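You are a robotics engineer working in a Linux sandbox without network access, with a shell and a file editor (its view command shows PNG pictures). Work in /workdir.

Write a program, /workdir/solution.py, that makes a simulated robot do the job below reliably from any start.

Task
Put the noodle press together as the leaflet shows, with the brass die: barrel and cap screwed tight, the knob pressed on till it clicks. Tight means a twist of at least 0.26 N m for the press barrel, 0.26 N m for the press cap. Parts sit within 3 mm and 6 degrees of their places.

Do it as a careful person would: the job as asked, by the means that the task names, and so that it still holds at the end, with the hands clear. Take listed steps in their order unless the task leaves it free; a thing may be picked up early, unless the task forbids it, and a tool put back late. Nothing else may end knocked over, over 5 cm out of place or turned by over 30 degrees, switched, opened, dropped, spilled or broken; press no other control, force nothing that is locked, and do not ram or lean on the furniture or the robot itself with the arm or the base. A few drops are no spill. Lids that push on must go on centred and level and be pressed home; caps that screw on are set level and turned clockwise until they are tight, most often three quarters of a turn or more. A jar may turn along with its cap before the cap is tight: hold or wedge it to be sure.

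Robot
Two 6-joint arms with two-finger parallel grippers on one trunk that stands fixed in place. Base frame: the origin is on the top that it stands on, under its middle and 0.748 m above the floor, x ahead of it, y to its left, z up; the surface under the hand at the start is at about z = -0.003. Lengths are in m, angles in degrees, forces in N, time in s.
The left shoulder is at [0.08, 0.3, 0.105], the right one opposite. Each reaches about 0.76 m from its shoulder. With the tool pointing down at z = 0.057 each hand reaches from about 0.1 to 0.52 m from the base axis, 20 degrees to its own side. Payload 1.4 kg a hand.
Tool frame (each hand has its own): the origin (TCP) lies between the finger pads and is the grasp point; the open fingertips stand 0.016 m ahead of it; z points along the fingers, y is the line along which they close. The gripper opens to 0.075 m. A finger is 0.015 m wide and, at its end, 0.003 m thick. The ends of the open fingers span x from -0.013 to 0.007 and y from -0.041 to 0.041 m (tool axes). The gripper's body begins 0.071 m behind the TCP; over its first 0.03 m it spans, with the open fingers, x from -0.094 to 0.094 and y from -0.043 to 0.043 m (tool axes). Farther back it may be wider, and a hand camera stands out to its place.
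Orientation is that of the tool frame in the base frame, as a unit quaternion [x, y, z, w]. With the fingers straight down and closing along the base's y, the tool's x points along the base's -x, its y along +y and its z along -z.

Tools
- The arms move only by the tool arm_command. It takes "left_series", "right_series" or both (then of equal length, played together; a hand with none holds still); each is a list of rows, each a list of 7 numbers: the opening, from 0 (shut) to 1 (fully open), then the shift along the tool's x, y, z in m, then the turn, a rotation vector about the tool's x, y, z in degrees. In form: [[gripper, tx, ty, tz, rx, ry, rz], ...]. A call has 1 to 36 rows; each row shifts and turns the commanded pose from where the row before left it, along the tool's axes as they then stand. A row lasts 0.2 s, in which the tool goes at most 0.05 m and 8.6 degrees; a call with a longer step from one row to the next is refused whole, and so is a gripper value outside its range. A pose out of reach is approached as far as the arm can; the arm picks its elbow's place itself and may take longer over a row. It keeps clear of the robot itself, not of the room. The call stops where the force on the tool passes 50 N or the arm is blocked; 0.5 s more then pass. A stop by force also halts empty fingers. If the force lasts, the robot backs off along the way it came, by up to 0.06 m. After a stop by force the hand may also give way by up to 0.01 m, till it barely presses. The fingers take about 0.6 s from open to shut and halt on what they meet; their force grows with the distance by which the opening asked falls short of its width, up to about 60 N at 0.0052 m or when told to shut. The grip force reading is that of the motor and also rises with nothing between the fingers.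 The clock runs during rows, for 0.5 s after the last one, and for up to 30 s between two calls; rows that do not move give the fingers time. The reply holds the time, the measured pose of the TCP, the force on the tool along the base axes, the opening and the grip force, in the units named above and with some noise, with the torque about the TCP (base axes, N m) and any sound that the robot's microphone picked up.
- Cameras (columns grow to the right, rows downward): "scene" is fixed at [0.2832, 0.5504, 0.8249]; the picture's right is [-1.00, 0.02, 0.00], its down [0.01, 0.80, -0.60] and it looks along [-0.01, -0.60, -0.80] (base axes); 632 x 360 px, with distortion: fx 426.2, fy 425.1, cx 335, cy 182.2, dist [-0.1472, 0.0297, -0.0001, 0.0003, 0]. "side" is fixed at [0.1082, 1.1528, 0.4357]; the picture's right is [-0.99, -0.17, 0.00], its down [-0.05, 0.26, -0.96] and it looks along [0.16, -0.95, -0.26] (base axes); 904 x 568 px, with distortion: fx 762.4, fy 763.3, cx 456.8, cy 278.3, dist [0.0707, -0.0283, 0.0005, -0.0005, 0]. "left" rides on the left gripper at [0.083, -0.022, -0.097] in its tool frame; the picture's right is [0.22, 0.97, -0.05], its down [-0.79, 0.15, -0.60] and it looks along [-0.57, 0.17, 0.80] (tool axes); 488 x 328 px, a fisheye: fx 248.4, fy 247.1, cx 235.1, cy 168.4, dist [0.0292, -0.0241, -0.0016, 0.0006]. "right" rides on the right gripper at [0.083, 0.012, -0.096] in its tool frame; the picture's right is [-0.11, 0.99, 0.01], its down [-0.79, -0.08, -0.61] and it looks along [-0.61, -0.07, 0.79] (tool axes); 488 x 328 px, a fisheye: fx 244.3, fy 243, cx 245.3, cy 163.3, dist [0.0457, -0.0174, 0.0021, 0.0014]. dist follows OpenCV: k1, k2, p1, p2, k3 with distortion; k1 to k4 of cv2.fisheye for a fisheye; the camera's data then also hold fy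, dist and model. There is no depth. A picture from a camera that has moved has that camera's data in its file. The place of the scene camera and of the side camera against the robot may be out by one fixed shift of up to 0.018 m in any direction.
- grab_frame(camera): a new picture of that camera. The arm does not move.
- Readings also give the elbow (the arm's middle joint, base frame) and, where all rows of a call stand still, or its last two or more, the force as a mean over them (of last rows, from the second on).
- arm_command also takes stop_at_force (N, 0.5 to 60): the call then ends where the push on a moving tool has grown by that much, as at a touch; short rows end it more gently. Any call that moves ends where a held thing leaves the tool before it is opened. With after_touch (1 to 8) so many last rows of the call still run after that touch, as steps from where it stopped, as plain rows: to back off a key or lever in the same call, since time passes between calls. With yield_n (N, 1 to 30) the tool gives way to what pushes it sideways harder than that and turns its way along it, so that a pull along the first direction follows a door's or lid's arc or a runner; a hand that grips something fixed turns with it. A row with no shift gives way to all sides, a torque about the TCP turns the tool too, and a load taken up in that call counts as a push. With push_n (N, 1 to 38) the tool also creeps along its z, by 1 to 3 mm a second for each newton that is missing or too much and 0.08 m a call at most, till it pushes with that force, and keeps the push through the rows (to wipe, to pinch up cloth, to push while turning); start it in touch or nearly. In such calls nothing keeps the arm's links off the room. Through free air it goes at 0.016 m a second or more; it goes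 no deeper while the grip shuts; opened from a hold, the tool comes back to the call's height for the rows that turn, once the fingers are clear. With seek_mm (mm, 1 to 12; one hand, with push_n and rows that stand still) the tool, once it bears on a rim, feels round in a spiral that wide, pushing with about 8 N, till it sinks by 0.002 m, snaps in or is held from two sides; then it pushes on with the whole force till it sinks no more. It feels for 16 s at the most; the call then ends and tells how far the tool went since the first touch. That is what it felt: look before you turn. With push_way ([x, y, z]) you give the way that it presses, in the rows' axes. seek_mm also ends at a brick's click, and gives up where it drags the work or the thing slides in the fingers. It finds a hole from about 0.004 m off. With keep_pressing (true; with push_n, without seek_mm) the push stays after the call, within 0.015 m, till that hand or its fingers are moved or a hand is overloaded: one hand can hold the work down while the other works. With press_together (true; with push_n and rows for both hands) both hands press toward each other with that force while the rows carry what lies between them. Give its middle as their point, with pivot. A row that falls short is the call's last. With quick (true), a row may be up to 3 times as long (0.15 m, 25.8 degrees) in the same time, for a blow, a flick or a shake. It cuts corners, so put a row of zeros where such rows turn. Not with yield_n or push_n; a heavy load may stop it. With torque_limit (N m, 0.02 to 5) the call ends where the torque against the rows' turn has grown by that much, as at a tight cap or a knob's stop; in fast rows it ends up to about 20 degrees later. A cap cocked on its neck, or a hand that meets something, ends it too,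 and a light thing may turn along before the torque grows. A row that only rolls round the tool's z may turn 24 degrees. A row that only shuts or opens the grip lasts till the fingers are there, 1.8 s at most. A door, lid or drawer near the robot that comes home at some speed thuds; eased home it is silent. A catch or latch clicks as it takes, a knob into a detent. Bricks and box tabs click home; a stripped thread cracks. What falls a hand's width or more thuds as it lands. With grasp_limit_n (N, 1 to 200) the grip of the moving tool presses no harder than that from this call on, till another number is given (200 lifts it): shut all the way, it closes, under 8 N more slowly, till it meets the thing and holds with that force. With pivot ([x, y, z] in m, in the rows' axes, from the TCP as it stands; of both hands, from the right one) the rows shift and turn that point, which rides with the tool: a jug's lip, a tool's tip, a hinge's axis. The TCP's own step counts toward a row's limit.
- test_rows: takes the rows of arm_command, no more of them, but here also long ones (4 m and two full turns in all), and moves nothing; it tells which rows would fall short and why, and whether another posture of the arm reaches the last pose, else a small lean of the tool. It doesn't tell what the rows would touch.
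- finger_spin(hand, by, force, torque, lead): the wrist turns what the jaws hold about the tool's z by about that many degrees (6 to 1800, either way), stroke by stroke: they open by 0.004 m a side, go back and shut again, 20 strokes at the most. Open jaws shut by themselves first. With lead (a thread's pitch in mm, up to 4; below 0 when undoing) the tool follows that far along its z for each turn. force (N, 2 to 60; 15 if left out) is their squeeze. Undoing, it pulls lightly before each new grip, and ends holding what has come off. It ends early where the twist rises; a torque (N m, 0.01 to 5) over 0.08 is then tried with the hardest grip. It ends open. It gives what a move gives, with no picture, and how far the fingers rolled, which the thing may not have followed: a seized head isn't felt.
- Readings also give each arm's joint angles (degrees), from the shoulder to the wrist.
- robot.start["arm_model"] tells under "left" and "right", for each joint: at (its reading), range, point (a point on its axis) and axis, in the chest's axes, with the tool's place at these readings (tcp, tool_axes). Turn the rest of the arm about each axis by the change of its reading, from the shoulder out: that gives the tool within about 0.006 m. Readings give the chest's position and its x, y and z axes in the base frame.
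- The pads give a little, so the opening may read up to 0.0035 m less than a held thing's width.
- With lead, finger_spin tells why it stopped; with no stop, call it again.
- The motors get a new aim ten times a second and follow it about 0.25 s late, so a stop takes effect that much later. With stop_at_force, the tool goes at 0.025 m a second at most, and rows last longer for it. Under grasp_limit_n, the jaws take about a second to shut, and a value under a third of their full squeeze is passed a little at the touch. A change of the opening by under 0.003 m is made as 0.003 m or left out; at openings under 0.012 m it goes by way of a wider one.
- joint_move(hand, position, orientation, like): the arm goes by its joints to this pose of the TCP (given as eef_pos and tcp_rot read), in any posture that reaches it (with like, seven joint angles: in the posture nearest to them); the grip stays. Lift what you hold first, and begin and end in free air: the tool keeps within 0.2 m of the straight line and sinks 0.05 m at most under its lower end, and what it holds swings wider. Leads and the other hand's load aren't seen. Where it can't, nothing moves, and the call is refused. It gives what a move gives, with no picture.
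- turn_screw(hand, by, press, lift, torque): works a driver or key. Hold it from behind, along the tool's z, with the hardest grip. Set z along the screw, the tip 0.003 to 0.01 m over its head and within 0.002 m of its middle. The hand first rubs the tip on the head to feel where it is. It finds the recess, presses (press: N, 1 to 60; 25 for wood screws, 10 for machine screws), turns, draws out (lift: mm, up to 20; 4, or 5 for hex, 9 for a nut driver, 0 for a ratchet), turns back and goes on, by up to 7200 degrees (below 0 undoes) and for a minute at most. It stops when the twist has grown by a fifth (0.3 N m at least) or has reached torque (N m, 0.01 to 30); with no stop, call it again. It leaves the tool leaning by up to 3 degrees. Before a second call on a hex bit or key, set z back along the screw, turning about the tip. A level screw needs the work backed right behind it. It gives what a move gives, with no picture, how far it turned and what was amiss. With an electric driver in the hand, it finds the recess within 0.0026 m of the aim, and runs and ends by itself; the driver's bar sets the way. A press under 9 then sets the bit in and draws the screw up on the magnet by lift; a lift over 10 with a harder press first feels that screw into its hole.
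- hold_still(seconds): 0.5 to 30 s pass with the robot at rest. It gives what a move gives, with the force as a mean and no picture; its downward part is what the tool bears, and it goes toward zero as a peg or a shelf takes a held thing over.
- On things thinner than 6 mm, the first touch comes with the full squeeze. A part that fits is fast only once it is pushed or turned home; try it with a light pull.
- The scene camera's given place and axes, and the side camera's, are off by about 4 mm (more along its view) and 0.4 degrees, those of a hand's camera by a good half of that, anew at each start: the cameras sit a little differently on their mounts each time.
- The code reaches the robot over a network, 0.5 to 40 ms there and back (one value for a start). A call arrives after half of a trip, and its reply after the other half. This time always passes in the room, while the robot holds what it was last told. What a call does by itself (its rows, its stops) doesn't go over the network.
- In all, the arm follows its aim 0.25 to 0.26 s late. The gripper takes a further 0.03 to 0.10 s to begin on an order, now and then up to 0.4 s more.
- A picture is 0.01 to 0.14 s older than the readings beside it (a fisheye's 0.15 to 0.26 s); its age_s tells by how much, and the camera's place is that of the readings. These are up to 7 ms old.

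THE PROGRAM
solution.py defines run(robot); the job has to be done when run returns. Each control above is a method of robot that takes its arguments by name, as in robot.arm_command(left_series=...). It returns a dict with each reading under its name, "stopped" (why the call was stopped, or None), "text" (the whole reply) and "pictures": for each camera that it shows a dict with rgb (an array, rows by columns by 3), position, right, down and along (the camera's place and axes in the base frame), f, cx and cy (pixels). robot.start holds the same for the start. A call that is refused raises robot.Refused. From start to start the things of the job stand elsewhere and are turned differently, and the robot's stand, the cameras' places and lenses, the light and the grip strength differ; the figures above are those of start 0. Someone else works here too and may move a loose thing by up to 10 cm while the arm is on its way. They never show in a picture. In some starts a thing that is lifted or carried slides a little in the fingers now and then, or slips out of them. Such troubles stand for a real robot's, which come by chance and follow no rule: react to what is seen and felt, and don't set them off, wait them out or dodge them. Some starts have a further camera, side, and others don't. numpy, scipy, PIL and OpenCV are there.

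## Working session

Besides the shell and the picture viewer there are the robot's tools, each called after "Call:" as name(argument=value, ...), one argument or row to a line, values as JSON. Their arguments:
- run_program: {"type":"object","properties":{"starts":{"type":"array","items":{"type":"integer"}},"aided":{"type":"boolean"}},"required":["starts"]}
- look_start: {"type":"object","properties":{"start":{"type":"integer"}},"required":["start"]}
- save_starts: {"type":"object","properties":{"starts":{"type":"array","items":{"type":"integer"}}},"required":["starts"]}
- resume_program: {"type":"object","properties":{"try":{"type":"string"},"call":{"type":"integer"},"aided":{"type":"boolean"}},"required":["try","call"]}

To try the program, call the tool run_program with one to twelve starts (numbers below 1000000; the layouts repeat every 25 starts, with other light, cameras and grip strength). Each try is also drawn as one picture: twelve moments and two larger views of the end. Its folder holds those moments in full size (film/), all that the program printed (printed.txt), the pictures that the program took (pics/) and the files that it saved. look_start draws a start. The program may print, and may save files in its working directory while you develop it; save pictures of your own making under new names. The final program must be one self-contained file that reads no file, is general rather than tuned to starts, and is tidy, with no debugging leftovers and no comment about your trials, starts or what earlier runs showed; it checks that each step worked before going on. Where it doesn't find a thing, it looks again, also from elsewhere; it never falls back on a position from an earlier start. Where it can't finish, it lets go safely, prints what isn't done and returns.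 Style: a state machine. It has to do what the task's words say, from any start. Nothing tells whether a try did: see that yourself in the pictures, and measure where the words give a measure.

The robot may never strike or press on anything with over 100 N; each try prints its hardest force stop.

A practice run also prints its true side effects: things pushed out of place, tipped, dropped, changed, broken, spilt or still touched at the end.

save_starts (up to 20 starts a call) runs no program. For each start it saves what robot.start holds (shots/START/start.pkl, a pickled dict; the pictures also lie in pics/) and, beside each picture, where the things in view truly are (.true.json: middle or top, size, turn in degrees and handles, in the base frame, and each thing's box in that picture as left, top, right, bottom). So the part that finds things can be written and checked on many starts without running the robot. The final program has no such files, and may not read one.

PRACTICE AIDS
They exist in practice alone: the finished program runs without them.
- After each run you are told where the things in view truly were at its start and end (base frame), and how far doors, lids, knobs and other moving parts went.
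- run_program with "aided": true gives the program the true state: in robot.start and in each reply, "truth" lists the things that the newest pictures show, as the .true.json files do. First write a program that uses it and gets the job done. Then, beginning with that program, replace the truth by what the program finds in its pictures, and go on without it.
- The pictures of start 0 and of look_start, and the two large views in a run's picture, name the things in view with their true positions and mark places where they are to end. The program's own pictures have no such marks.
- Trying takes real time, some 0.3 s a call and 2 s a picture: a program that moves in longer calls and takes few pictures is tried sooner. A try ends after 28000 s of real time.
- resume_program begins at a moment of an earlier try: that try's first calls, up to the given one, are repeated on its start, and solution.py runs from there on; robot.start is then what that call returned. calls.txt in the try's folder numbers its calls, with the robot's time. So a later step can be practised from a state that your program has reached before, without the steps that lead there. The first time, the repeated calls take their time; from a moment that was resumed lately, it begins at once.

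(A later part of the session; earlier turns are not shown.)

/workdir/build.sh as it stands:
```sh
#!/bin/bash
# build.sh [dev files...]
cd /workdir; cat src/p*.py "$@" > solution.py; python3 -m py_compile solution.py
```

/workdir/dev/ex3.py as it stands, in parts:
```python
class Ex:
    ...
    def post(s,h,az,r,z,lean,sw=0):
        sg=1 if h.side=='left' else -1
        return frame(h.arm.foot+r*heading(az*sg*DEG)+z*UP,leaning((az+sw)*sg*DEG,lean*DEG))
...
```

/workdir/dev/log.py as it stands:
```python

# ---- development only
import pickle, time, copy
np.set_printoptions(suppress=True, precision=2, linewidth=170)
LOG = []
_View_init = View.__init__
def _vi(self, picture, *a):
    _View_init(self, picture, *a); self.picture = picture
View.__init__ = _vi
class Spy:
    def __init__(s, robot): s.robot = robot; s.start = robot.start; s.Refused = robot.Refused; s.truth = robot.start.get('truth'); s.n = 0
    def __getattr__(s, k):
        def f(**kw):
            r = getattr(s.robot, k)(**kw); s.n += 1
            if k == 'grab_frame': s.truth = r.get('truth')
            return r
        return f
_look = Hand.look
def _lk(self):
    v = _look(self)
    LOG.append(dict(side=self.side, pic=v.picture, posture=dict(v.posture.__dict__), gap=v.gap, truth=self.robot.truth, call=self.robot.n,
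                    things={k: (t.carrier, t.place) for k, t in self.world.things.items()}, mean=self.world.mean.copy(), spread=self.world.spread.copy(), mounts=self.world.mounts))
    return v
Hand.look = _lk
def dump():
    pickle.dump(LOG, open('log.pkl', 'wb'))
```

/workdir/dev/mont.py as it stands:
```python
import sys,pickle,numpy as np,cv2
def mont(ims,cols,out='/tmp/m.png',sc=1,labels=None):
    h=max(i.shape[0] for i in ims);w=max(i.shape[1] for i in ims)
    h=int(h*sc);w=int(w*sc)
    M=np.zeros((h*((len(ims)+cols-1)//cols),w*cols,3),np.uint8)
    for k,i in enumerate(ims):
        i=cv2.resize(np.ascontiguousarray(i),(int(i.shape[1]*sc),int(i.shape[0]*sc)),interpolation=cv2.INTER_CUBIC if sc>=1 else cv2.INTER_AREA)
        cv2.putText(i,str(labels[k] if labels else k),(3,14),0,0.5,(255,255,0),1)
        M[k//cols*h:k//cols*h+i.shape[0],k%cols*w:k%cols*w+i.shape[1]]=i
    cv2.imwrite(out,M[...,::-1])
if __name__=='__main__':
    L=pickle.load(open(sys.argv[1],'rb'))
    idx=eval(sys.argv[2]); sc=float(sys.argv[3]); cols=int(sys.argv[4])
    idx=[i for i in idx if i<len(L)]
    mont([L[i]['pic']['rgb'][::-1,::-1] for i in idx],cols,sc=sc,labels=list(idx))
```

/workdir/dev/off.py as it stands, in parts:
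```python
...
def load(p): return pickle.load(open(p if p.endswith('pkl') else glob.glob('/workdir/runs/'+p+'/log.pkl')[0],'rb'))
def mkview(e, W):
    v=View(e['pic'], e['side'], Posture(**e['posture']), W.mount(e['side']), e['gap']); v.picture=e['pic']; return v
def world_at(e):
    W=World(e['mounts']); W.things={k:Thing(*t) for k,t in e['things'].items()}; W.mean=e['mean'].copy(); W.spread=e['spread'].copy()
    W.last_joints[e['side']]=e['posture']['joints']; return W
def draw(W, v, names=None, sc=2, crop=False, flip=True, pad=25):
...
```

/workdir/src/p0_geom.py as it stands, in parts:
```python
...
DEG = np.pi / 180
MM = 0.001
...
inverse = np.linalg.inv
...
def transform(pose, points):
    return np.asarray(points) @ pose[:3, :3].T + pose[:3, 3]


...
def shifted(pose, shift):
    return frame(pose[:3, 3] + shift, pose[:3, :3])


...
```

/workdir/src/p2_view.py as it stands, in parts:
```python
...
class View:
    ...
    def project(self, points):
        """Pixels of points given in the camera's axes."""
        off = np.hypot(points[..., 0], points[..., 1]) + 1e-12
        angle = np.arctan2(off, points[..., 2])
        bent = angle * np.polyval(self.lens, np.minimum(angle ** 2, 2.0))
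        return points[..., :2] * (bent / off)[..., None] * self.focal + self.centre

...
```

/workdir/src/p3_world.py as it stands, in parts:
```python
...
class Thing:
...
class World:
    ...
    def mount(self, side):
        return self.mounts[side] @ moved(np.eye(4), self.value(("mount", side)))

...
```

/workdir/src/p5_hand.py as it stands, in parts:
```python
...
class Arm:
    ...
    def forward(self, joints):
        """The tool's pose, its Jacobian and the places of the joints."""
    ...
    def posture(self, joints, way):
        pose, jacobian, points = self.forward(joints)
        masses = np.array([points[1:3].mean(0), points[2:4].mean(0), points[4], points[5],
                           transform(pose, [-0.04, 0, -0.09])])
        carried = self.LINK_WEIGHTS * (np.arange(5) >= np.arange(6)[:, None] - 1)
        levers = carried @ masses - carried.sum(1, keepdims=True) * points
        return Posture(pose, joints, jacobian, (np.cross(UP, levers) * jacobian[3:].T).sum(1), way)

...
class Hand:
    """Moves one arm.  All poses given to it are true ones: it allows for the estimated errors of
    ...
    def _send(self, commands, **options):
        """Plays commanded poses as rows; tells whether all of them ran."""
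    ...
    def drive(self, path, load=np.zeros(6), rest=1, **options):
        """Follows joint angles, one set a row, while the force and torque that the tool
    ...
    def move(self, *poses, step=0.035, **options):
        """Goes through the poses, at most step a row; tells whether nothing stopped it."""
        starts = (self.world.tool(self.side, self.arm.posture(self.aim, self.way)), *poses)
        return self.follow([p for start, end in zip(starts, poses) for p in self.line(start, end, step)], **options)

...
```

```bash
cd /workdir/dev; cat > show.py <<'EOF'
from off import *
# show.py RUN idx cols scale [raw]
L=load(sys.argv[1]); idx=[i for i in eval(sys.argv[2]) if i<len(L)]; cols=int(sys.argv[3]); sc=float(sys.argv[4]); mode=sys.argv[5] if len(sys.argv)>5 else ''
ims=[];lab=[]
for i in idx:
    e=L[i]; W=world_at(e); v=mkview(e,W)
    if 'after' in e: W.mean=e['after']; W.things={k:Thing(*t) for k,t in e.get('things_after',e['things']).items()}
    for names in ([[]] if 'r' in mode else [[],None] if 'b' in mode else [None]):
        im=draw(W,v,names,sc=sc,flip=False)
        if 'c' in mode:
            c=v.project(transform(inverse(W.mount(e['side'])),np.array([0,0,.015]))); w=100 if 'C' not in mode else 70
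            x0=int(max(0,c[0]-w)*sc); y0=int(max(0,c[1]-w)*sc); im=im[y0:y0+int(2*w*sc),x0:x0+int(2*w*sc)]
        ims.append(im[::-1,::-1]); lab.append(i)
mont(ims,cols,labels=lab)
EOF
python3 show.py 010_start0 "16,21,23,31,40,41" 4 2.2 bc; head -60 ../runs/008_start0/printed.txt | cut -c1-150
```

```text
left t 1.4 n 4 err mm [-3.1 -0.1 -1.2] deg [-0.4  1.1  0.4] F [0.7, -1.1, 2.3] 
left t 3.5 n 8 err mm [-2.9  1.9 -1.3] deg [0.5 0.8 0.2] F [-2.2, 2.3, -2.7] 
left t 5.2 n 4 err mm [-1.4 -0.5  1.2] deg [0.1 0.5 0.2] F [0.4, -0.2, 1.0] 
[-0.14 -0.11  0.49 -0.78  0.11 -0.41]
0.3 [ 0.24  0.35  0.06  0.63 -0.08  0.43]
0.6 [0.74 0.5  0.45 0.69 0.29 0.52]
0.9 [0.85 0.99 0.65 0.79 0.38 0.56]
1.2 [1.16 1.16 1.13 0.7  0.62 0.72]
1.5 [1.51 1.5  1.38 0.83 1.25 1.3 ]
1.6 [1.58 1.48 1.65 0.84 1.3  1.36]
1.7 [1.65 1.78 1.5  1.21 1.35 1.47]
1.8 [1.77 1.83 1.75 1.26 1.37 1.59]
1.5 [1.53 1.65 1.77 1.06 1.35 1.56]
1.2 [1.24 1.68 1.19 1.14 1.39 1.64]
0.9 [0.98 0.98 1.17 1.08 1.24 1.35]
0.6 [0.75 0.89 0.75 1.06 1.11 1.09]
0.3 [0.44 0.59 0.46 0.74 0.97 0.72]
0 [ 0.1   0.2  -0.    0.73  0.58  0.52]
0 [0.2  0.14 0.06 0.65 0.79 0.68]
left t 20.0 n 1 err mm [0.5 2.2 1.2] deg [ 0.6 -0.1  0.7] F [0.1, -0.6, 2.3] 
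26 [ 0.7  2.  26.7] [-0.8, -0.6, 2.3] [0.07, 0.01, 0.07] [ 0.02 -0.05  0.32 -0.65 -0.74 -0.43] 
24 [ 0.5  1.8 24.1] [-0.4, 0.2, 1.6] [0.05, -0.01, 0.09] [-0.04 -0.11  0.22 -0.5  -0.77 -0.48] 
22 [ 0.1  2.2 22.6] [-0.2, 0.7, 2.1] [0.07, 0.01, 0.04] [-0.04  0.08  0.18 -0.64 -0.77 -0.48] 
20 [ 0.1  2.3 21.3] [0.2, 0.0, 2.2] [0.08, 0.01, 0.04] [-0.02  0.17  0.27 -0.83 -0.76 -0.47] 
18 [ 0.   2.1 19.1] [-0.3, -0.6, 2.8] [0.07, 0.03, 0.01] [-0.07  0.13  0.26 -0.79 -0.76 -0.41] 
16 [ 0.4  2.2 17.2] [-0.2, -1.2, 0.7] [0.09, 0.05, 0.05] [ 0.01  0.11  0.31 -0.8  -0.75 -0.44] 
14 [ 0.   2.1 15.7] [-0.5, 0.1, 2.4] [0.1, 0.02, 0.07] [-0.07  0.22  0.34 -0.94 -0.78 -0.51] 
12 [ 0.6  1.9 13. ] [-1.0, -0.6, 2.4] [0.1, 0.02, 0.02] [-0.01  0.01  0.36 -0.75 -0.76 -0.46] 
10 [ 0.3  2.  11.7] [-0.1, -0.1, 3.2] [0.06, 0.0, 0.06] [-0.01  0.08  0.5  -1.07 -0.71 -0.47] 
8 [-0.1  1.9 11. ] [-3.3, 2.9, 15.7] [0.05, -0.06, 0.04] [-0.06  0.21  0.75 -1.56 -0.67 -0.42] 
6 [ 0.1  2.4 10.8] [-3.1, 2.3, 19.1] [0.14, 0.0, 0.06] [ 0.02  0.57  0.85 -1.91 -0.7  -0.44] 
4 [-0.9  3.1  8.4] [-4.8, 4.3, 24.3] [0.09, -0.03, 0.06] [-0.    0.51  0.92 -2.29 -0.7  -0.51] 
2 [-0.8  3.2  7.7] [-7.0, 6.1, 28.8] [0.08, -0.03, 0.06] [ 0.03  0.69  1.09 -2.64 -0.68 -0.48] 
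0 [-2.   3.9  6.5] [-8.7, 9.1, 36.6] [0.1, -0.09, 0.06] [-0.09  0.98  1.07 -3.07 -0.77 -0.47] 
-2 [-3.   4.3  5.4] [-10.3, 8.1, 38.5] [0.02, -0.06, 0.07] [-0.12  1.18  1.18 -3.59 -0.7  -0.51] 
-4 [-2.9  4.7  5. ] [-10.8, 9.8, 44.5] [0.08, -0.06, 0.05] [-0.11  1.39  1.4  -4.08 -0.81 -0.52] 
-4 [-2.9  4.7  5. ] [-10.3, 10.1, 45.3] [0.09, -0.04, 0.06] [-0.11  1.39  1.4  -4.08 -0.81 -0.52] 
-4 [-2.9  4.7  5. ] [-11.4, 9.3, 45.1] [0.09, -0.08, 0.04] [-0.11  1.39  1.4  -4.08 -0.81 -0.52] 
0 [-1.9  3.8  6.4] [-7.8, 7.3, 35.6] [0.1, -0.02, 0.06] [-0.08  0.95  1.08 -3.03 -0.79 -0.57] 
4 [-0.8  2.8  8.4] [-6.5, 4.5, 22.9] [0.11, -0.03, 0.05] [-0.07  0.54  0.86 -2.14 -0.73 -0.41] 
8 [ 0.   2.  11.2] [-5.9, 4.8, 12.1] [0.03, -0.09, 0.07] [-0.09  0.4   0.57 -1.36 -0.76 -0.42] 
12 [ 0.   1.6 12. ] [-3.0, 2.3, -0.4] [0.09, -0.01, 0.01] [-0.08 -0.03  0.13 -0.45 -0.66 -0.44] 
16 [ 1.6 -0.2 15. ] [0.2, -0.6, -3.4] [-0.04, -0.09, 0.03] [-0.14 -0.39  0.1   0.31 -0.7  -0.45] 
20 [ 1.6 -0.8 19. ] [0.9, 0.8, -3.1] [0.0, -0.1, 0.04] [-0.24 -0.48  0.18  0.32 -0.74 -0.53] 
24 [ 2.1 -0.1 22.7] [0.2, 0.3, -2.6] [-0.01, -0.08, 0.03] [-0.08 -0.39 -0.01  0.53 -0.73 -0.48] 
30 [ 1.9 -0.7 29.1] [1.8, -0.5, -3.1] [-0.08, -0.1, 0.01] [-0.14 -0.35  0.04  0.5  -0.62 -0.41] 
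[[-0.2  -0.05 -0.25 -0.17  0.11 -0.03]
 [-0.21  0.05  0.23  0.16  0.12 -0.03]
 [-0.   -0.27 -0.29 -0.06  0.   -0.  ]]
```

View /tmp/m.png

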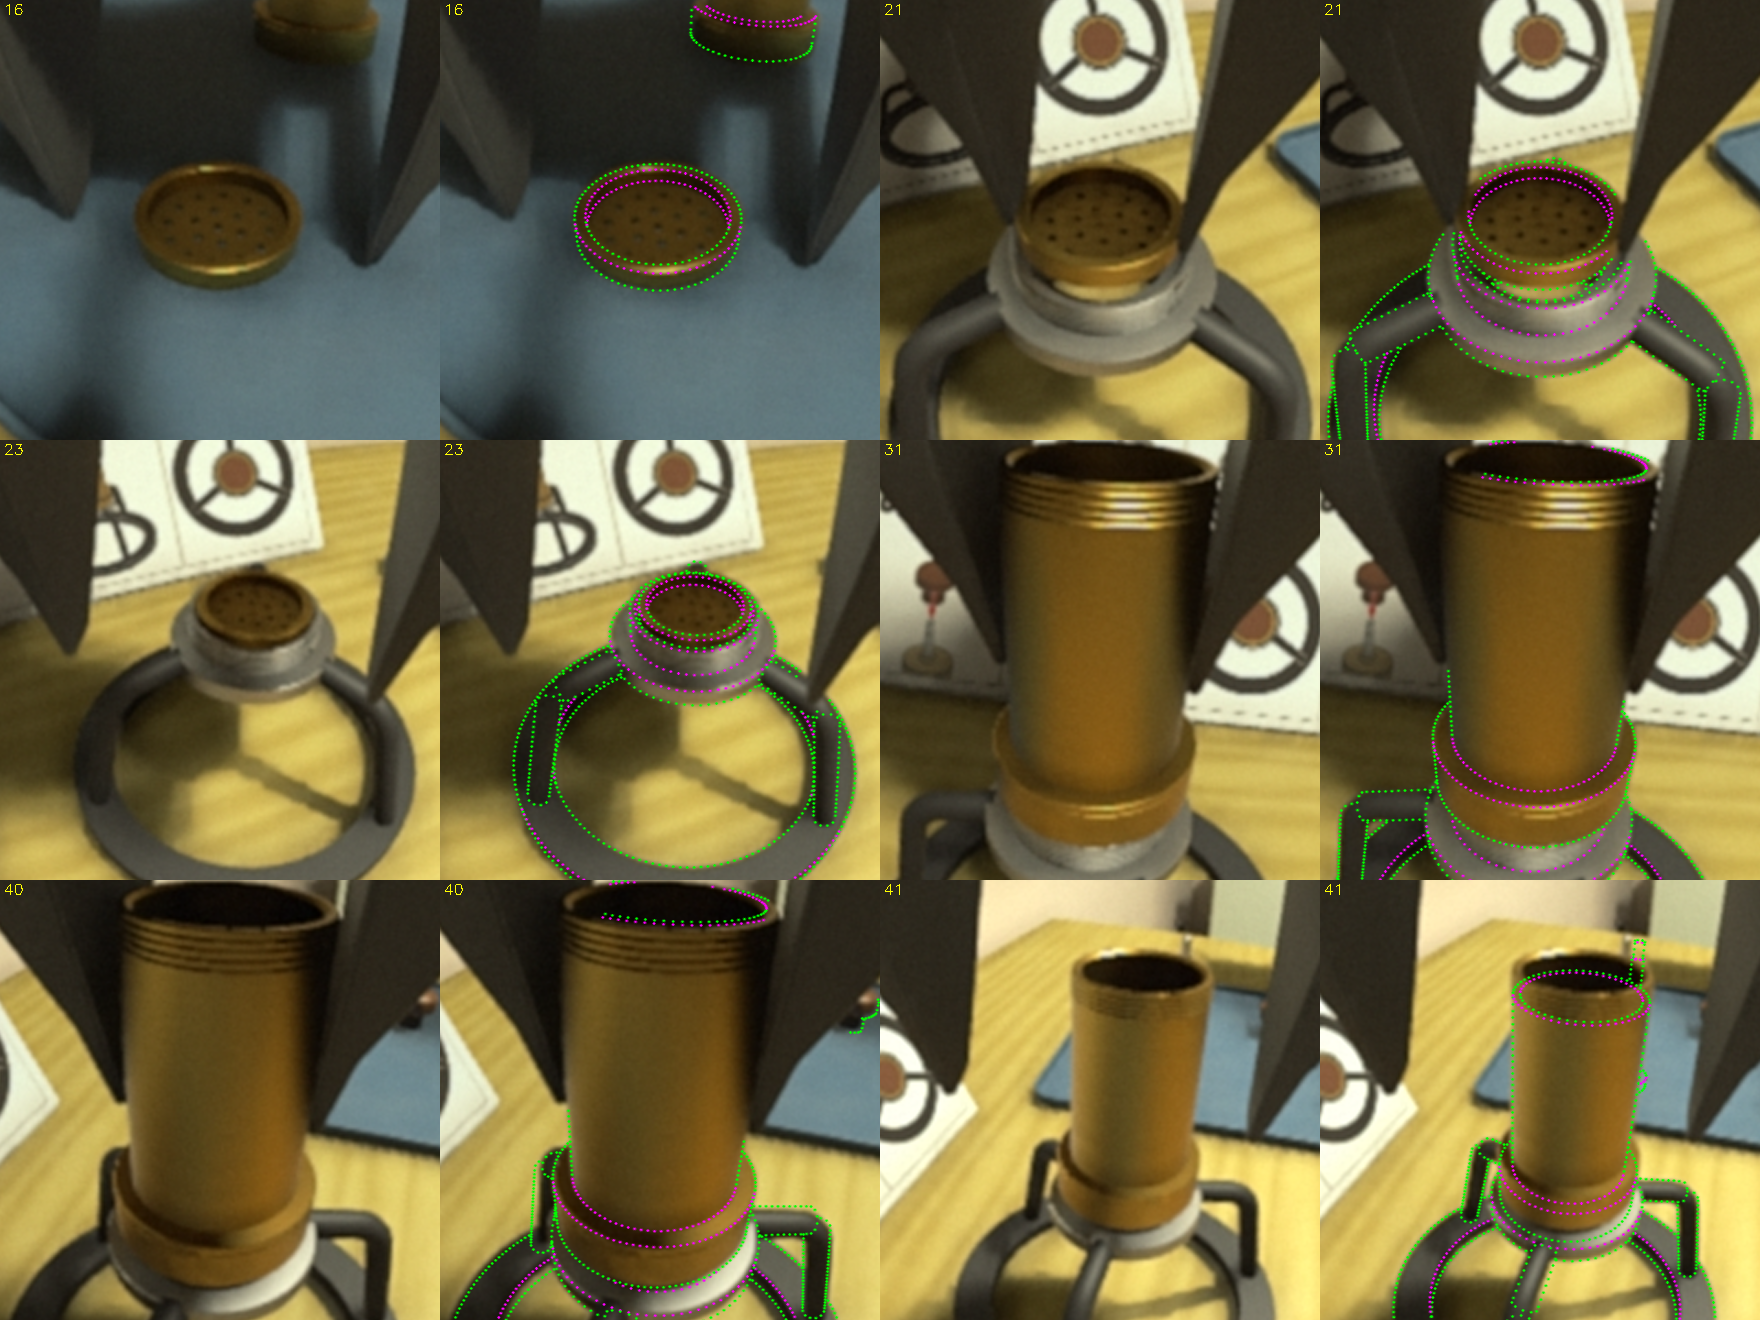

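```bash
cd /workdir; cat > dev/ex4.py <<'EOF'
def run(robot):
    s=Ex(Spy(robot)); h=s.H['left']; Hand.FRICTION=np.zeros(6); out={}
    h.move(s.post(h,0,.3,.2,16)); h.move(s.post(h,10,.38,.22,35),rest=2)
    q0=h.aim.copy(); sc=np.array([1,1,1,2,2,2])*DEG
    def rec(k): 
        r=h.reply; out.setdefault(k,[]).append((h.aim-q0,h.posture.joints-q0,np.array(r['left_eef_pos']),h.arm.forward(h.aim)[0][:3,3],np.r_[r['left_force'],r['left_moment']],h.posture.jacobian))
    for j in range(5):
        e=np.eye(6)[j]; h.drive([q0-sc*2,q0-sc,q0],rest=1)
        for a in list(np.arange(0,.5,.05))+list(np.arange(.5,-.5,-.05)):
            h.drive([q0+a*e*sc],rest=0); rec(j)
    rng=np.random.default_rng(0)
    for k in range(25):
        q=q0+rng.normal(size=6)*.3*DEG
        h.drive([q-1.5*sc,q-1.5*sc,q-.8*sc,q-.3*sc,q],rest=1); rec('wind')
    for k in range(25):
        q=q0+rng.normal(size=6)*.3*DEG
        h.drive([q+a*sc*(-1)**i for i,a in enumerate(np.linspace(.9,0,14))],rest=1); rec('dither')
    h.drive([q0-sc*2,q0-sc,q0],rest=0)
    for k in range(10): rec('rest'); h.drive([q0],rest=2)
    pickle.dump(out,open('fr.pkl','wb'))
EOF
./build.sh dev/log.py dev/ex3.py dev/ex4.py
```

```text
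(no output)
```

Call:
run_program(
  starts=[0,7,13],
)

```text
start 0: the program ran to its end; ended at 262 s after 218 calls; force stops 0; side effects: none; picture: runs/011_start0/film.png
truly, at the start (base frame, m): press stand middle [0.387, 0.027, 0.044], turned -3.0 degrees; brass die middle [0.268, 0.261, 0.005], turned -5.0 degrees; press piston middle [0.384, -0.203, 0.064], turned 63.0 degrees; press barrel middle [0.404, 0.291, 0.046], turned -70.0 degrees; press cap middle [0.218, -0.188, 0.011], turned 75.0 degrees; wooden knob middle [0.287, -0.322, 0.02], turned 139.0 degrees; blue tray middle [0.361, 0.317, 0.003], turned -95.0 degrees; blue tray middle [0.327, -0.284, 0.003], turned -92.0 degrees; star die middle [0.294, 0.363, 0.005], turned 175.0 degrees; noodle press leaflet middle [0.64, 0.081, 0.13], turned -96.0 degrees
truly, at the end (base frame, m): press stand middle [0.387, 0.027, 0.044], turned -3.0 degrees; brass die middle [0.268, 0.261, 0.005], turned -5.0 degrees; press piston middle [0.384, -0.203, 0.064], turned 63.0 degrees; press barrel middle [0.404, 0.291, 0.046], turned -70.0 degrees; press cap middle [0.218, -0.188, 0.011], turned 75.0 degrees; wooden knob middle [0.287, -0.322, 0.02], turned 139.0 degrees; blue tray middle [0.327, -0.284, 0.003], turned -92.0 degrees; blue tray middle [0.361, 0.317, 0.003], turned -95.0 degrees; star die middle [0.294, 0.363, 0.005], turned 175.0 degrees; noodle press leaflet middle [0.64, 0.081, 0.13], turned -96.0 degrees

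start 7: the program ran to its end; ended at 262 s after 218 calls; force stops 0; side effects: none; picture: runs/011_start7/film.png
truly, at the start (base frame, m): press stand middle [0.333, 0.165, 0.044], turned -87.0 degrees; brass die middle [0.267, 0.37, 0.003], turned -95.0 degrees; press piston middle [0.402, -0.181, 0.065], turned 72.0 degrees; press barrel middle [0.366, 0.421, 0.046], turned 151.0 degrees; press cap middle [0.325, -0.133, 0.009], turned 105.0 degrees; wooden knob middle [0.239, -0.213, 0.018], turned 47.0 degrees; blue tray middle [0.325, -0.211, 0.001], turned -95.0 degrees; blue tray middle [0.3, 0.443, 0.001], turned -84.0 degrees; noodle press leaflet middle [0.607, 0.116, 0.128], turned -89.0 degrees; star die middle [0.227, 0.476, 0.003], turned -174.0 degrees
truly, at the end (base frame, m): press stand middle [0.333, 0.165, 0.044], turned -87.0 degrees; brass die middle [0.267, 0.37, 0.003], turned -95.0 degrees; press piston middle [0.402, -0.181, 0.065], turned 72.0 degrees; press barrel middle [0.366, 0.421, 0.046], turned 151.0 degrees; press cap middle [0.325, -0.133, 0.009], turned 105.0 degrees; wooden knob middle [0.239, -0.213, 0.018], turned 47.0 degrees; blue tray middle [0.325, -0.211, 0.001], turned -95.0 degrees; blue tray middle [0.3, 0.443, 0.001], turned -84.0 degrees; star die middle [0.227, 0.476, 0.003], turned -174.0 degrees; noodle press leaflet middle [0.607, 0.116, 0.128], turned -89.0 degrees

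start 13: the program ran to its end; ended at 268 s after 218 calls; force stops 0; side effects: none; picture: runs/011_start13/film.png
truly, at the start (base frame, m): press stand middle [0.359, 0.097, 0.047], turned 109.0 degrees; brass die middle [0.212, 0.323, 0.007], turned 33.0 degrees; press piston middle [0.387, -0.175, 0.067], turned 94.0 degrees; press barrel middle [0.362, 0.345, 0.049], turned -81.0 degrees; press cap middle [0.338, -0.107, 0.013], turned 118.0 degrees; wooden knob middle [0.222, -0.182, 0.022], turned -87.0 degrees; blue tray middle [0.322, -0.217, 0.005], turned -93.0 degrees; blue tray middle [0.289, 0.386, 0.005], turned -93.0 degrees; star die middle [0.221, 0.429, 0.007], turned 177.0 degrees; noodle press leaflet middle [0.606, 0.099, 0.131], turned -87.0 degrees
truly, at the end (base frame, m): press stand middle [0.359, 0.097, 0.047], turned 109.0 degrees; brass die middle [0.212, 0.323, 0.007], turned 33.0 degrees; press piston middle [0.387, -0.175, 0.067], turned 94.0 degrees; press barrel middle [0.362, 0.345, 0.049], turned -81.0 degrees; press cap middle [0.338, -0.107, 0.013], turned 118.0 degrees; wooden knob middle [0.222, -0.182, 0.022], turned -87.0 degrees; blue tray middle [0.322, -0.217, 0.005], turned -93.0 degrees; blue tray middle [0.289, 0.386, 0.005], turned -93.0 degrees; star die middle [0.221, 0.429, 0.007], turned 177.0 degrees; noodle press leaflet middle [0.606, 0.099, 0.131], turned -87.0 degrees
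```

```bash
cd /workdir; cat > dev/t5.py <<'EOF'
import pickle,numpy as np,glob
np.set_printoptions(suppress=True,precision=2,linewidth=220)
D=np.pi/180
for f in sorted(glob.glob('runs/011_*/fr.pkl')):
    o=pickle.load(open(f,'rb')); print(f)
    for j in range(5):
        J=o[j][0][5][:3,j]; p=np.array([r[2] for r in o[j]]); a=(p-p[0])@J/(J@J)/D
        print(j,'%.2f'%(o[j][0][1][j]/D),' '.join('%d'%round(x*100) for x in a))
    for k in('wind','dither'):
        e=np.array([r[2]-r[3] for r in o[k]])*1e3; q=np.array([r[1]-r[0] for r in o[k]])/D
        print(k,e.mean(0),e.std(0),q.mean(0),q.std(0))
    print('rest',(np.array([r[2] for r in o['rest']])-o['rest'][0][2])[[1,2,5,9]].ravel()*1e3)
EOF
python3 dev/t5.py
```

```text
runs/011_start0/fr.pkl
0 0.08 0 0 10 8 18 17 17 25 25 25 24 24 27 27 18 15 15 6 0 -4 -7 -7 -10 -15 -22 -25 -29 -37 -37 -37
1 -0.28 0 7 13 13 37 37 42 41 41 60 62 62 62 62 58 58 44 44 44 67 64 54 54 53 53 28 27 23 15 13
2 0.40 0 0 0 0 0 0 0 27 32 32 49 50 39 43 44 44 19 19 19 6 9 9 -2 38 36 26 16 16 -14 -13
3 -0.63 0 4 36 40 44 63 74 75 78 126 135 130 130 103 106 132 137 137 85 87 88 127 123 123 119 103 96 68 70 79
4 -0.45 0 -14 -14 -14 -14 -11 -8 -11 3 3 7 12 12 12 12 18 11 38 13 13 13 13 -5 -11 -5 -6 -42 -42 -69 -77
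wind [ 2.13 -0.73  3.48] [0.62 0.53 0.61] [-0.02 -0.23 -0.18 -0.52 -0.52 -0.38] [0.11 0.15 0.21 0.16 0.13 0.11]
dither [-1.16  0.57  1.32] [0.93 0.59 1.04] [-0.04 -0.01 -0.35  0.5   0.17 -0.04] [0.09 0.12 0.24 0.14 0.12 0.09]
rest [-1.   0.5 -1.4 -1.   0.5 -1.4 -1.   0.5 -1.4 -1.   0.5 -1.4]
runs/011_start13/fr.pkl
0 0.22 0 1 5 5 2 3 3 3 15 9 7 -2 -2 9 5 2 6 6 -6 -8 -8 -8 -8 -21 -24 -31 -35 -37 -41 -55
1 0.23 0 -5 11 27 43 44 30 30 31 59 60 60 38 38 33 33 33 10 9 9 9 9 8 8 7 -14 -13 -13 -13 -20
2 0.34 0 18 20 32 64 73 80 88 107 105 90 90 89 71 71 47 49 49 42 42 16 16 16 13 13 48 47 47 47 18
3 -0.44 0 0 0 58 57 48 62 62 73 61 114 114 117 115 104 104 117 121 121 105 112 70 77 83 69 69 60 51 51 25
4 -0.43 0 0 17 10 13 46 46 55 61 70 74 74 84 84 77 81 80 69 72 72 72 62 62 61 31 -4 -6 -29 -16 -19
wind [ 1.97 -0.66  3.32] [0.91 0.63 0.99] [-0.02 -0.26 -0.12 -0.53 -0.49 -0.41] [0.12 0.22 0.39 0.28 0.15 0.15]
dither [-1.16  0.6   2.02] [0.88 0.68 1.16] [-0.11 -0.11 -0.35  0.44  0.01 -0.06] [0.12 0.12 0.27 0.18 0.12 0.17]
rest [-1.3  0.4 -0.6 -1.3  0.4 -0.6 -1.3  0.4 -0.6 -1.3  0.4 -0.6]
runs/011_start7/fr.pkl
0 -0.17 0 9 9 19 20 20 20 20 34 36 46 45 42 42 35 31 24 24 22 14 4 0 0 -14 -14 -14 -14 -26 -27 -27
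1 -0.29 0 0 4 5 5 8 21 21 29 25 26 26 26 26 23 15 16 1 0 15 15 15 15 7 -3 -3 -3 -3 -24 -26
2 0.21 0 0 3 3 22 22 56 49 49 51 48 51 35 36 36 34 31 31 24 24 23 3 -18 -29 -29 -29 2 2 -1 -1
3 -0.35 0 21 23 75 82 86 86 86 107 107 133 186 159 157 157 147 196 194 194 153 147 133 128 128 117 113 94 70 63 60
4 -0.51 0 0 0 -55 -16 -8 -8 30 11 50 44 44 27 27 27 3 19 16 16 -12 14 12 12 -12 -1 5 5 -16 -31 -33
wind [ 1.68 -0.4   3.77] [0.61 0.45 0.83] [ 0.01 -0.19 -0.34 -0.28 -0.33 -0.44] [0.11 0.15 0.17 0.19 0.17 0.16]
dither [-0.72  0.72  2.11] [0.66 0.71 0.81] [-0.04  0.07 -0.61  0.59  0.19  0.01] [0.13 0.11 0.23 0.1  0.11 0.14]
rest [-1.6  0.2 -1.9 -1.6  0.2 -1.9 -1.6  0.2 -1.9 -1.6  0.2 -1.9]
```

```bash
cd /workdir; python3 - <<'EOF'
import pickle,numpy as np,glob
np.set_printoptions(suppress=True,precision=1,linewidth=220,floatmode='fixed',sign=' ')
D=np.pi/180
o=pickle.load(open('runs/011_start0/fr.pkl','rb'))
for a,b in zip(o[1],o[2]):
    print('%5.2f'%(a[0][1]/D),(a[2]-a[3])*1e3,a[1][:5]/D,a[4][[0,2]],'|',(b[2]-b[3])*1e3,b[1][:5]/D,b[4][[0,2]])
EOF
sed -n '5,7p' runs/011_start0/calls.txt | cut -c1-400
```

```text
 0.00 [ 2.4 -2.1  3.1] [ 0.3 -0.3 -0.0 -0.6 -0.3] [ 0.6  1.8] | [ 2.3 -0.6  1.3] [-0.1 -0.3  0.4 -1.0 -0.6] [-0.3  2.4]
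 0.05 [ 1.9 -1.6  2.8] [ 0.2 -0.3  0.1 -0.6 -0.3] [ 0.7  2.4] | [ 2.4 -0.6  1.6] [-0.1 -0.3  0.4 -1.0 -0.6] [ 1.1  1.5]
 0.10 [ 1.6 -1.5  2.6] [ 0.2 -0.3  0.1 -0.6 -0.3] [-0.6  2.2] | [ 2.5 -0.5  1.9] [-0.1 -0.3  0.4 -1.0 -0.6] [-0.3  2.0]
 0.15 [ 1.5 -1.5  2.9] [ 0.2 -0.3  0.1 -0.6 -0.3] [ 0.4  1.8] | [ 2.7 -0.5  2.2] [-0.1 -0.3  0.4 -1.0 -0.6] [-0.2  1.8]
 0.20 [ 1.6 -1.4  1.7] [ 0.1  0.0  0.1 -0.5 -0.3] [-3.7 -3.7] | [ 2.8 -0.5  2.5] [-0.1 -0.3  0.4 -1.0 -0.6] [ 0.1  1.8]
 0.25 [ 1.3 -0.4  2.0] [-0.0  0.1 -0.1 -0.3 -0.3] [-3.9 -3.1] | [ 2.9 -0.5  2.8] [-0.1 -0.3  0.4 -1.0 -0.6] [-0.5  1.7]
 0.30 [ 1.4 -1.3  2.0] [ 0.1  0.1 -0.0 -0.4 -0.3] [ 0.1  0.9] | [ 3.0 -0.4  3.1] [-0.1 -0.3  0.4 -1.0 -0.6] [ 0.4  1.6]
 0.35 [ 1.2 -1.3  2.3] [ 0.1  0.1  0.0 -0.4 -0.3] [ 1.9  1.2] | [ 2.5 -1.0  1.8] [-0.0 -0.3  0.7 -1.0 -0.6] [-0.3  0.5]
 0.40 [ 1.1 -1.3  2.6] [ 0.1  0.1  0.0 -0.4 -0.3] [ 0.7  2.3] | [ 2.3 -1.2  1.9] [ 0.0 -0.3  0.7 -0.9 -0.6] [-1.9 -1.0]
 0.45 [ 0.4 -1.2  1.4] [ 0.1  0.1  0.2 -0.4 -0.3] [-0.9  0.6] | [ 2.4 -1.2  2.2] [ 0.0 -0.3  0.7 -0.9 -0.6] [-2.2 -0.5]
 0.50 [ 0.4 -1.2  1.6] [ 0.1  0.1  0.2 -0.4 -0.3] [-2.4 -1.6] | [ 2.0 -0.9  1.5] [-0.0 -0.3  0.8 -0.9 -0.5] [ 0.8  1.8]
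 0.45 [ 0.5 -1.1  1.3] [ 0.1  0.1  0.2 -0.4 -0.3] [-1.5 -1.1] | [ 1.8 -0.6  1.1] [-0.1 -0.3  0.8 -0.8 -0.6] [-1.2  1.1]
 0.40 [ 0.6 -1.1  1.0] [ 0.1  0.1  0.2 -0.4 -0.3] [-1.1 -0.9] | [ 2.7 -0.0  1.1] [-0.1 -0.0  0.4 -0.7 -0.6] [-4.1 -3.6]
 0.35 [ 0.6 -1.0  0.7] [ 0.0  0.1  0.2 -0.4 -0.4] [-4.2 -2.1] | [ 2.6 -0.9  0.6] [-0.0 -0.1  0.5 -0.8 -0.6] [-3.4 -3.5]
 0.30 [ 2.0 -0.7  1.1] [ 0.0  0.4 -0.1 -0.3 -0.3] [-3.9 -3.7] | [ 2.3 -0.9  0.3] [-0.0 -0.1  0.6 -0.8 -0.6] [-3.0 -3.3]
 0.25 [ 2.2 -0.7  0.8] [ 0.0  0.4 -0.2 -0.3 -0.3] [-4.6 -3.3] | [ 2.2 -1.0 -0.0] [-0.0 -0.1  0.6 -0.8 -0.6] [-3.9 -3.3]
 0.20 [ 2.3 -0.3  1.5] [-0.0  0.5 -0.5 -0.1 -0.4] [-3.6 -4.4] | [ 3.0 -0.8  1.1] [-0.0  0.2 -0.0 -0.5 -0.6] [-4.2 -3.2]
 0.15 [ 2.1 -0.3  1.0] [-0.0  0.4 -0.5 -0.1 -0.4] [-3.9 -4.1] | [ 2.9 -1.0  0.8] [ 0.0  0.2  0.0 -0.5 -0.6] [ 0.1  1.1]
 0.10 [ 2.2 -0.3  0.7] [-0.0  0.4 -0.5 -0.1 -0.4] [-4.2 -3.2] | [ 2.7 -1.1  0.5] [ 0.0  0.2  0.0 -0.5 -0.6] [ 0.9  1.2]
 0.05 [ 0.7 -0.3 -1.7] [-0.1  0.2  0.2 -0.2 -0.4] [ 4.5  2.7] | [ 2.7 -1.1  1.1] [ 0.0  0.2 -0.3 -0.3 -0.6] [-4.3 -4.2]
 0.00 [ 0.9 -1.1 -1.8] [ 0.0  0.2  0.1 -0.1 -0.4] [ 0.7 -1.2] | [ 2.3 -1.1  0.7] [ 0.0  0.2 -0.3 -0.2 -0.6] [-5.3 -3.0]
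-0.05 [ 0.6 -0.6 -1.5] [-0.0  0.1  0.1 -0.1 -0.4] [ 3.6  0.8] | [ 2.1 -1.1  0.4] [ 0.0  0.2 -0.3 -0.2 -0.6] [-4.3 -4.3]
-0.10 [ 0.7 -0.6 -1.8] [-0.0  0.1  0.1 -0.1 -0.4] [ 2.9  0.7] | [ 1.7 -0.8  1.0] [-0.0  0.2 -0.5 -0.0 -0.6] [-4.2 -3.9]
-0.15 [ 0.8 -0.3 -2.0] [-0.1  0.1  0.1 -0.1 -0.4] [ 1.7 -1.3] | [-0.3 -0.5 -1.4] [-0.2  0.1  0.0  0.0 -0.6] [ 5.0  3.5]
-0.20 [ 0.9 -0.3 -2.4] [-0.1  0.1  0.1 -0.1 -0.4] [ 1.8 -0.8] | [-0.4 -0.2 -1.6] [-0.2  0.1 -0.0  0.1 -0.6] [ 0.0 -1.3]
-0.25 [ 2.2  0.1 -0.6] [-0.1  0.1 -0.2 -0.2 -0.4] [-1.9 -3.5] | [-0.1 -0.9 -1.3] [-0.1  0.1 -0.1  0.0 -0.6] [-2.7 -4.1]
-0.30 [ 2.3 -0.3 -0.8] [-0.0  0.1 -0.2 -0.2 -0.4] [ 0.2 -1.4] | [-0.1 -0.6 -1.0] [-0.1  0.1 -0.2  0.0 -0.6] [-2.4 -2.5]
-0.35 [ 2.6 -0.7 -0.8] [ 0.0  0.1 -0.3 -0.2 -0.4] [-0.1 -1.9] | [-0.2 -0.6 -1.3] [-0.1  0.1 -0.2  0.0 -0.6] [-1.6 -3.6]
-0.40 [ 2.4 -0.4 -0.6] [-0.0  0.1 -0.3 -0.1 -0.4] [ 2.8  1.3] | [ 0.8 -1.0  0.1] [-0.0  0.1 -0.6  0.0 -0.6] [-2.8 -3.3]
-0.45 [ 2.4 -0.6 -0.8] [ 0.0  0.0 -0.3 -0.1 -0.4] [ 2.8  1.0] | [ 0.6 -1.2 -0.2] [ 0.1  0.1 -0.6  0.0 -0.3] [ 0.8  1.4]
5 6.2 s arm_command
6 6.9 s arm_command
7 7.6 s arm_command
```

```bash
cd /workdir; cat > dev/ex4.py <<'EOF'
def run(robot):
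    s=Ex(Spy(robot)); h=s.H['left']; Hand.FRICTION=np.zeros(6); out={}
    h.move(s.post(h,0,.3,.2,16)); h.move(s.post(h,0,.38,.22,35),rest=2)
    def rec(k): 
        r=h.reply; out.setdefault(k,[]).append(np.r_[(np.array(r['left_eef_pos'])-h.command[:3,3])*1e3,(np.array(r['left_eef_pos'])-T[:3,3])*1e3,r['left_force'],r['time_s']])
    T=h.command.copy(); rec('0')
    def go(k,d,n,rest):
        for i in range(n):
            c=shifted(h.command,np.array(d)*MM); h._send([c]*(1+rest)); rec(k)
    go('still',[0,0,0],4,0); go('tiny',[0,0,-.01],8,0); go('z.3',[0,0,-.3],14,0); go('z.3 rest',[0,0,-.3],14,3)
    go('z1',[0,0,-1],12,0); go('z1 rest',[0,0,-1],12,3); go('x.5 rest',[.5,0,0],14,3); go('y.5 rest',[0,.5,0],14,3)
    pickle.dump(out,open('fr.pkl','wb'))
EOF
./build.sh dev/log.py dev/ex3.py dev/ex4.py
```

```text
(no output)
```

Call:
run_program(
  starts=[0],
  aided=true,
)

```text
start 0: the program ran to its end; ended at 101 s after 94 calls; force stops 0; side effects: none; picture: runs/012_start0/film.png
truly, at the start (base frame, m): press stand middle [0.387, 0.027, 0.044], turned -3.0 degrees; brass die middle [0.268, 0.261, 0.005], turned -5.0 degrees; press piston middle [0.384, -0.203, 0.064], turned 63.0 degrees; press barrel middle [0.404, 0.291, 0.046], turned -70.0 degrees; press cap middle [0.218, -0.188, 0.011], turned 75.0 degrees; wooden knob middle [0.287, -0.322, 0.02], turned 139.0 degrees; blue tray middle [0.361, 0.317, 0.003], turned -95.0 degrees; blue tray middle [0.327, -0.284, 0.003], turned -92.0 degrees; star die middle [0.294, 0.363, 0.005], turned 175.0 degrees; noodle press leaflet middle [0.64, 0.081, 0.13], turned -96.0 degrees
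truly, at the end (base frame, m): press stand middle [0.387, 0.027, 0.044], turned -3.0 degrees; brass die middle [0.268, 0.261, 0.005], turned -5.0 degrees; press piston middle [0.384, -0.203, 0.064], turned 63.0 degrees; press barrel middle [0.404, 0.291, 0.046], turned -70.0 degrees; press cap middle [0.218, -0.188, 0.011], turned 75.0 degrees; wooden knob middle [0.287, -0.322, 0.02], turned 139.0 degrees; blue tray middle [0.327, -0.284, 0.003], turned -92.0 degrees; blue tray middle [0.361, 0.317, 0.003], turned -95.0 degrees; star die middle [0.294, 0.363, 0.005], turned 175.0 degrees; noodle press leaflet middle [0.64, 0.081, 0.13], turned -96.0 degrees
```

```bash
cd /workdir; python3 - <<'EOF'
import pickle,numpy as np,glob
o=pickle.load(open('runs/012_start0/fr.pkl','rb'))
for k,v in o.items():
    v=np.array(v); print(k,'dt',np.diff(v[:,-1]).round(1)[:5])
    for i,n in [(0,'ex'),(1,'ey'),(2,'ez'),(6,'fx'),(7,'fy'),(8,'fz')]: print('  ',n,' '.join('%4.1f'%x for x in v[:,i]))
EOF
```

```text
0 dt []
   ex -2.8
   ey -0.8
   ez -1.4
   fx  2.2
   fy  0.7
   fz  2.1
still dt [0.7 0.7 0.7]
   ex -2.5 -2.5 -2.5 -2.5
   ey -0.8 -0.8 -0.8 -0.8
   ez -1.3 -1.3 -1.3 -1.3
   fx  3.1  3.3  1.9  3.3
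   fy  0.3  1.4  1.2  0.4
   fz  1.6  3.6  2.6  3.0
tiny dt [0.8 0.7 0.7 0.7 0.7]
   ex -2.5 -2.5 -2.5 -2.5 -2.5 -2.5 -2.5 -2.5
   ey -0.8 -0.8 -0.8 -0.8 -0.8 -0.8 -0.8 -0.8
   ez -1.3 -1.3 -1.3 -1.3 -1.2 -1.2 -1.2 -1.2
   fx  2.6  3.1  3.0  2.9  2.9  2.6  1.9  2.2
   fy -0.2  0.2  0.1 -0.2 -0.4  0.0  0.3 -0.1
   fz  2.5  2.9  2.7  3.3  2.9  3.0  3.6  2.5
z.3 dt [0.7 0.7 0.7 0.7 0.7]
   ex -2.5 -2.5 -2.5 -2.5 -2.3 -2.3 -2.5 -2.3 -2.3 -2.3 -2.3 -2.3 -2.4 -2.3
   ey -0.8 -0.8 -0.8 -0.8 -0.7 -0.7 -0.5 -0.5 -0.5  0.0  0.1 -0.9 -0.6 -0.6
   ez -0.9 -0.6 -0.3 -0.0 -1.0 -0.6 -2.4 -2.0 -1.7 -1.3 -1.0 -0.6 -1.4 -1.1
   fx  2.1  2.1  2.2  3.2  3.8  3.5  4.4  3.8  4.6  5.0  3.5  4.1  5.2  4.6
   fy  0.6  0.6  0.6  0.3  0.3  0.5  0.4  1.7  0.6 -0.2 -0.4  0.3  0.6  0.3
   fz  2.7  3.0  3.6  2.2  2.7  2.8  3.6  3.0  3.3  2.6  2.9  2.2  3.3  2.9
z.3 rest dt [1.3 1.3 1.3 1.3 1.3]
   ex -2.1 -2.1 -2.1 -2.8 -2.6 -2.6 -2.6 -2.6 -2.6 -2.7 -3.2 -3.1 -3.1 -3.3
   ey -0.7 -0.7 -0.7 -0.6 -0.6 -0.6 -0.6 -0.6 -0.6 -0.7 -0.8 -0.8 -0.8 -0.5
   ez -1.7 -1.4 -1.1 -1.4 -1.6 -1.3 -1.0 -0.7 -0.4 -0.9 -1.2 -0.9 -0.6 -0.8
   fx  4.1  3.9  5.6  3.6  4.3  4.8  3.4  3.6  4.7  4.0  4.1  2.8  3.4  4.7
   fy  1.1  0.3  0.6  0.1  0.3  1.2  1.7  0.4  0.8 -0.6  0.4  0.6  0.7 -0.3
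   fz  2.2  2.9  3.4  3.7  3.0  3.3  3.7  2.9  3.9  2.9  2.8  2.0  1.9  2.9
z1 dt [0.8 0.7 0.7 0.7 0.7]
   ex -3.3 -3.6 -3.7 -3.5 -3.3 -3.4 -3.4 -2.8 -2.8 -2.9 -3.1 -2.8
   ey -0.8 -0.8 -0.6 -0.8 -0.8 -0.7 -0.6 -0.7 -0.7 -0.6 -0.6 -0.6
   ez -1.0 -1.3 -1.2 -2.0 -0.9 -0.9 -1.3 -1.0 -0.7 -0.6 -0.9 -1.0
   fx  4.1  4.3  4.0  4.9  4.6  4.3  4.6  3.4  4.0  4.6  3.9  4.2
   fy  0.4  0.2  0.9  1.0  1.2  0.1 -0.1 -0.1 -0.2 -0.5 -0.1  1.1
   fz  3.3  3.4  3.3  2.8  3.7  2.4  3.5  2.9  3.2  3.9  2.9  3.4
z1 rest dt [1.3 1.4 1.3 1.3 1.3]
   ex -2.4 -3.8 -3.5 -3.8 -3.4 -3.4 -3.2 -3.0 -2.9 -3.7 -3.6 -3.6
   ey -0.6  0.1 -0.7 -0.7 -0.8 -0.8 -0.8 -0.8 -1.0 -0.8 -0.7 -0.9
   ez -0.8 -1.8 -0.8 -1.4 -1.3 -1.3 -0.9 -1.0 -1.0 -0.8 -1.8 -1.6
   fx  5.1  3.9  3.2  5.1  4.7  5.0  3.8  4.4  4.1  4.3  4.7  5.0
   fy  0.8  0.5  0.6 -0.6 -0.6  0.2 -0.2  1.3  0.2  0.0  0.5  0.0
   fz  2.8  2.8  2.5  2.6  2.1  2.0  3.1  2.8  2.3  2.4  1.8  3.5
x.5 rest dt [1.3 1.3 1.3 1.3 1.4]
   ex -4.1 -4.6 -4.9 -5.4 -5.4 -5.1 -5.6 -5.5 -4.9 -5.4 -5.0 -5.0 -5.5 -5.8
   ey -0.9 -0.9 -0.9 -0.9 -0.8 -0.9 -0.9 -0.9 -0.7 -0.7 -0.1 -0.2 -0.2 -1.0
   ez -1.6 -1.6 -1.7 -1.7 -0.9 -0.3 -0.3 -0.9  0.1 -0.1 -0.4 -0.8 -0.8 -1.2
   fx  4.6  4.6 -0.4  0.7 -3.9 -3.9 -3.6 -3.8 -3.3 -5.1 -1.8 -3.9 -4.0 -4.1
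   fy -0.4  0.8  0.3 -0.4  1.1  0.0  0.4  0.7  0.0  0.7  0.1 -0.9  0.0  0.2
   fz  2.1  2.6 -0.9 -0.7 -2.5 -3.0 -2.1 -2.8 -3.1 -3.8 -0.2 -3.3 -1.9 -2.9
y.5 rest dt [1.3 1.3 1.3 1.3 1.4]
   ex -5.8 -5.1 -4.8 -4.8 -4.9 -5.1 -5.0 -5.0 -5.0 -5.0 -5.0 -5.0 -4.9 -4.9
   ey -1.5 -1.4 -1.0 -1.5 -1.4 -1.2 -0.6 -1.1 -0.5 -1.0  0.0  0.0 -0.1 -0.6
   ez -1.2 -0.6 -0.6 -0.6 -0.7 -0.4 -0.5 -0.5 -0.6 -0.6 -0.6 -0.6 -0.6 -0.6
   fx -4.2 -4.2 -2.2 -3.3 -2.4 -2.3 -1.8 -2.8 -2.6 -2.5 -2.9 -2.2 -2.4 -1.7
   fy -0.4  0.4 -0.6 -1.1 -0.4 -0.8 -0.8 -0.8 -0.7  0.2 -1.0 -0.1 -0.4 -0.5
   fz -2.2 -2.6 -1.8 -1.4  0.0 -1.1 -2.0 -1.5 -1.0 -1.4 -2.2 -1.4 -1.3 -1.2
```

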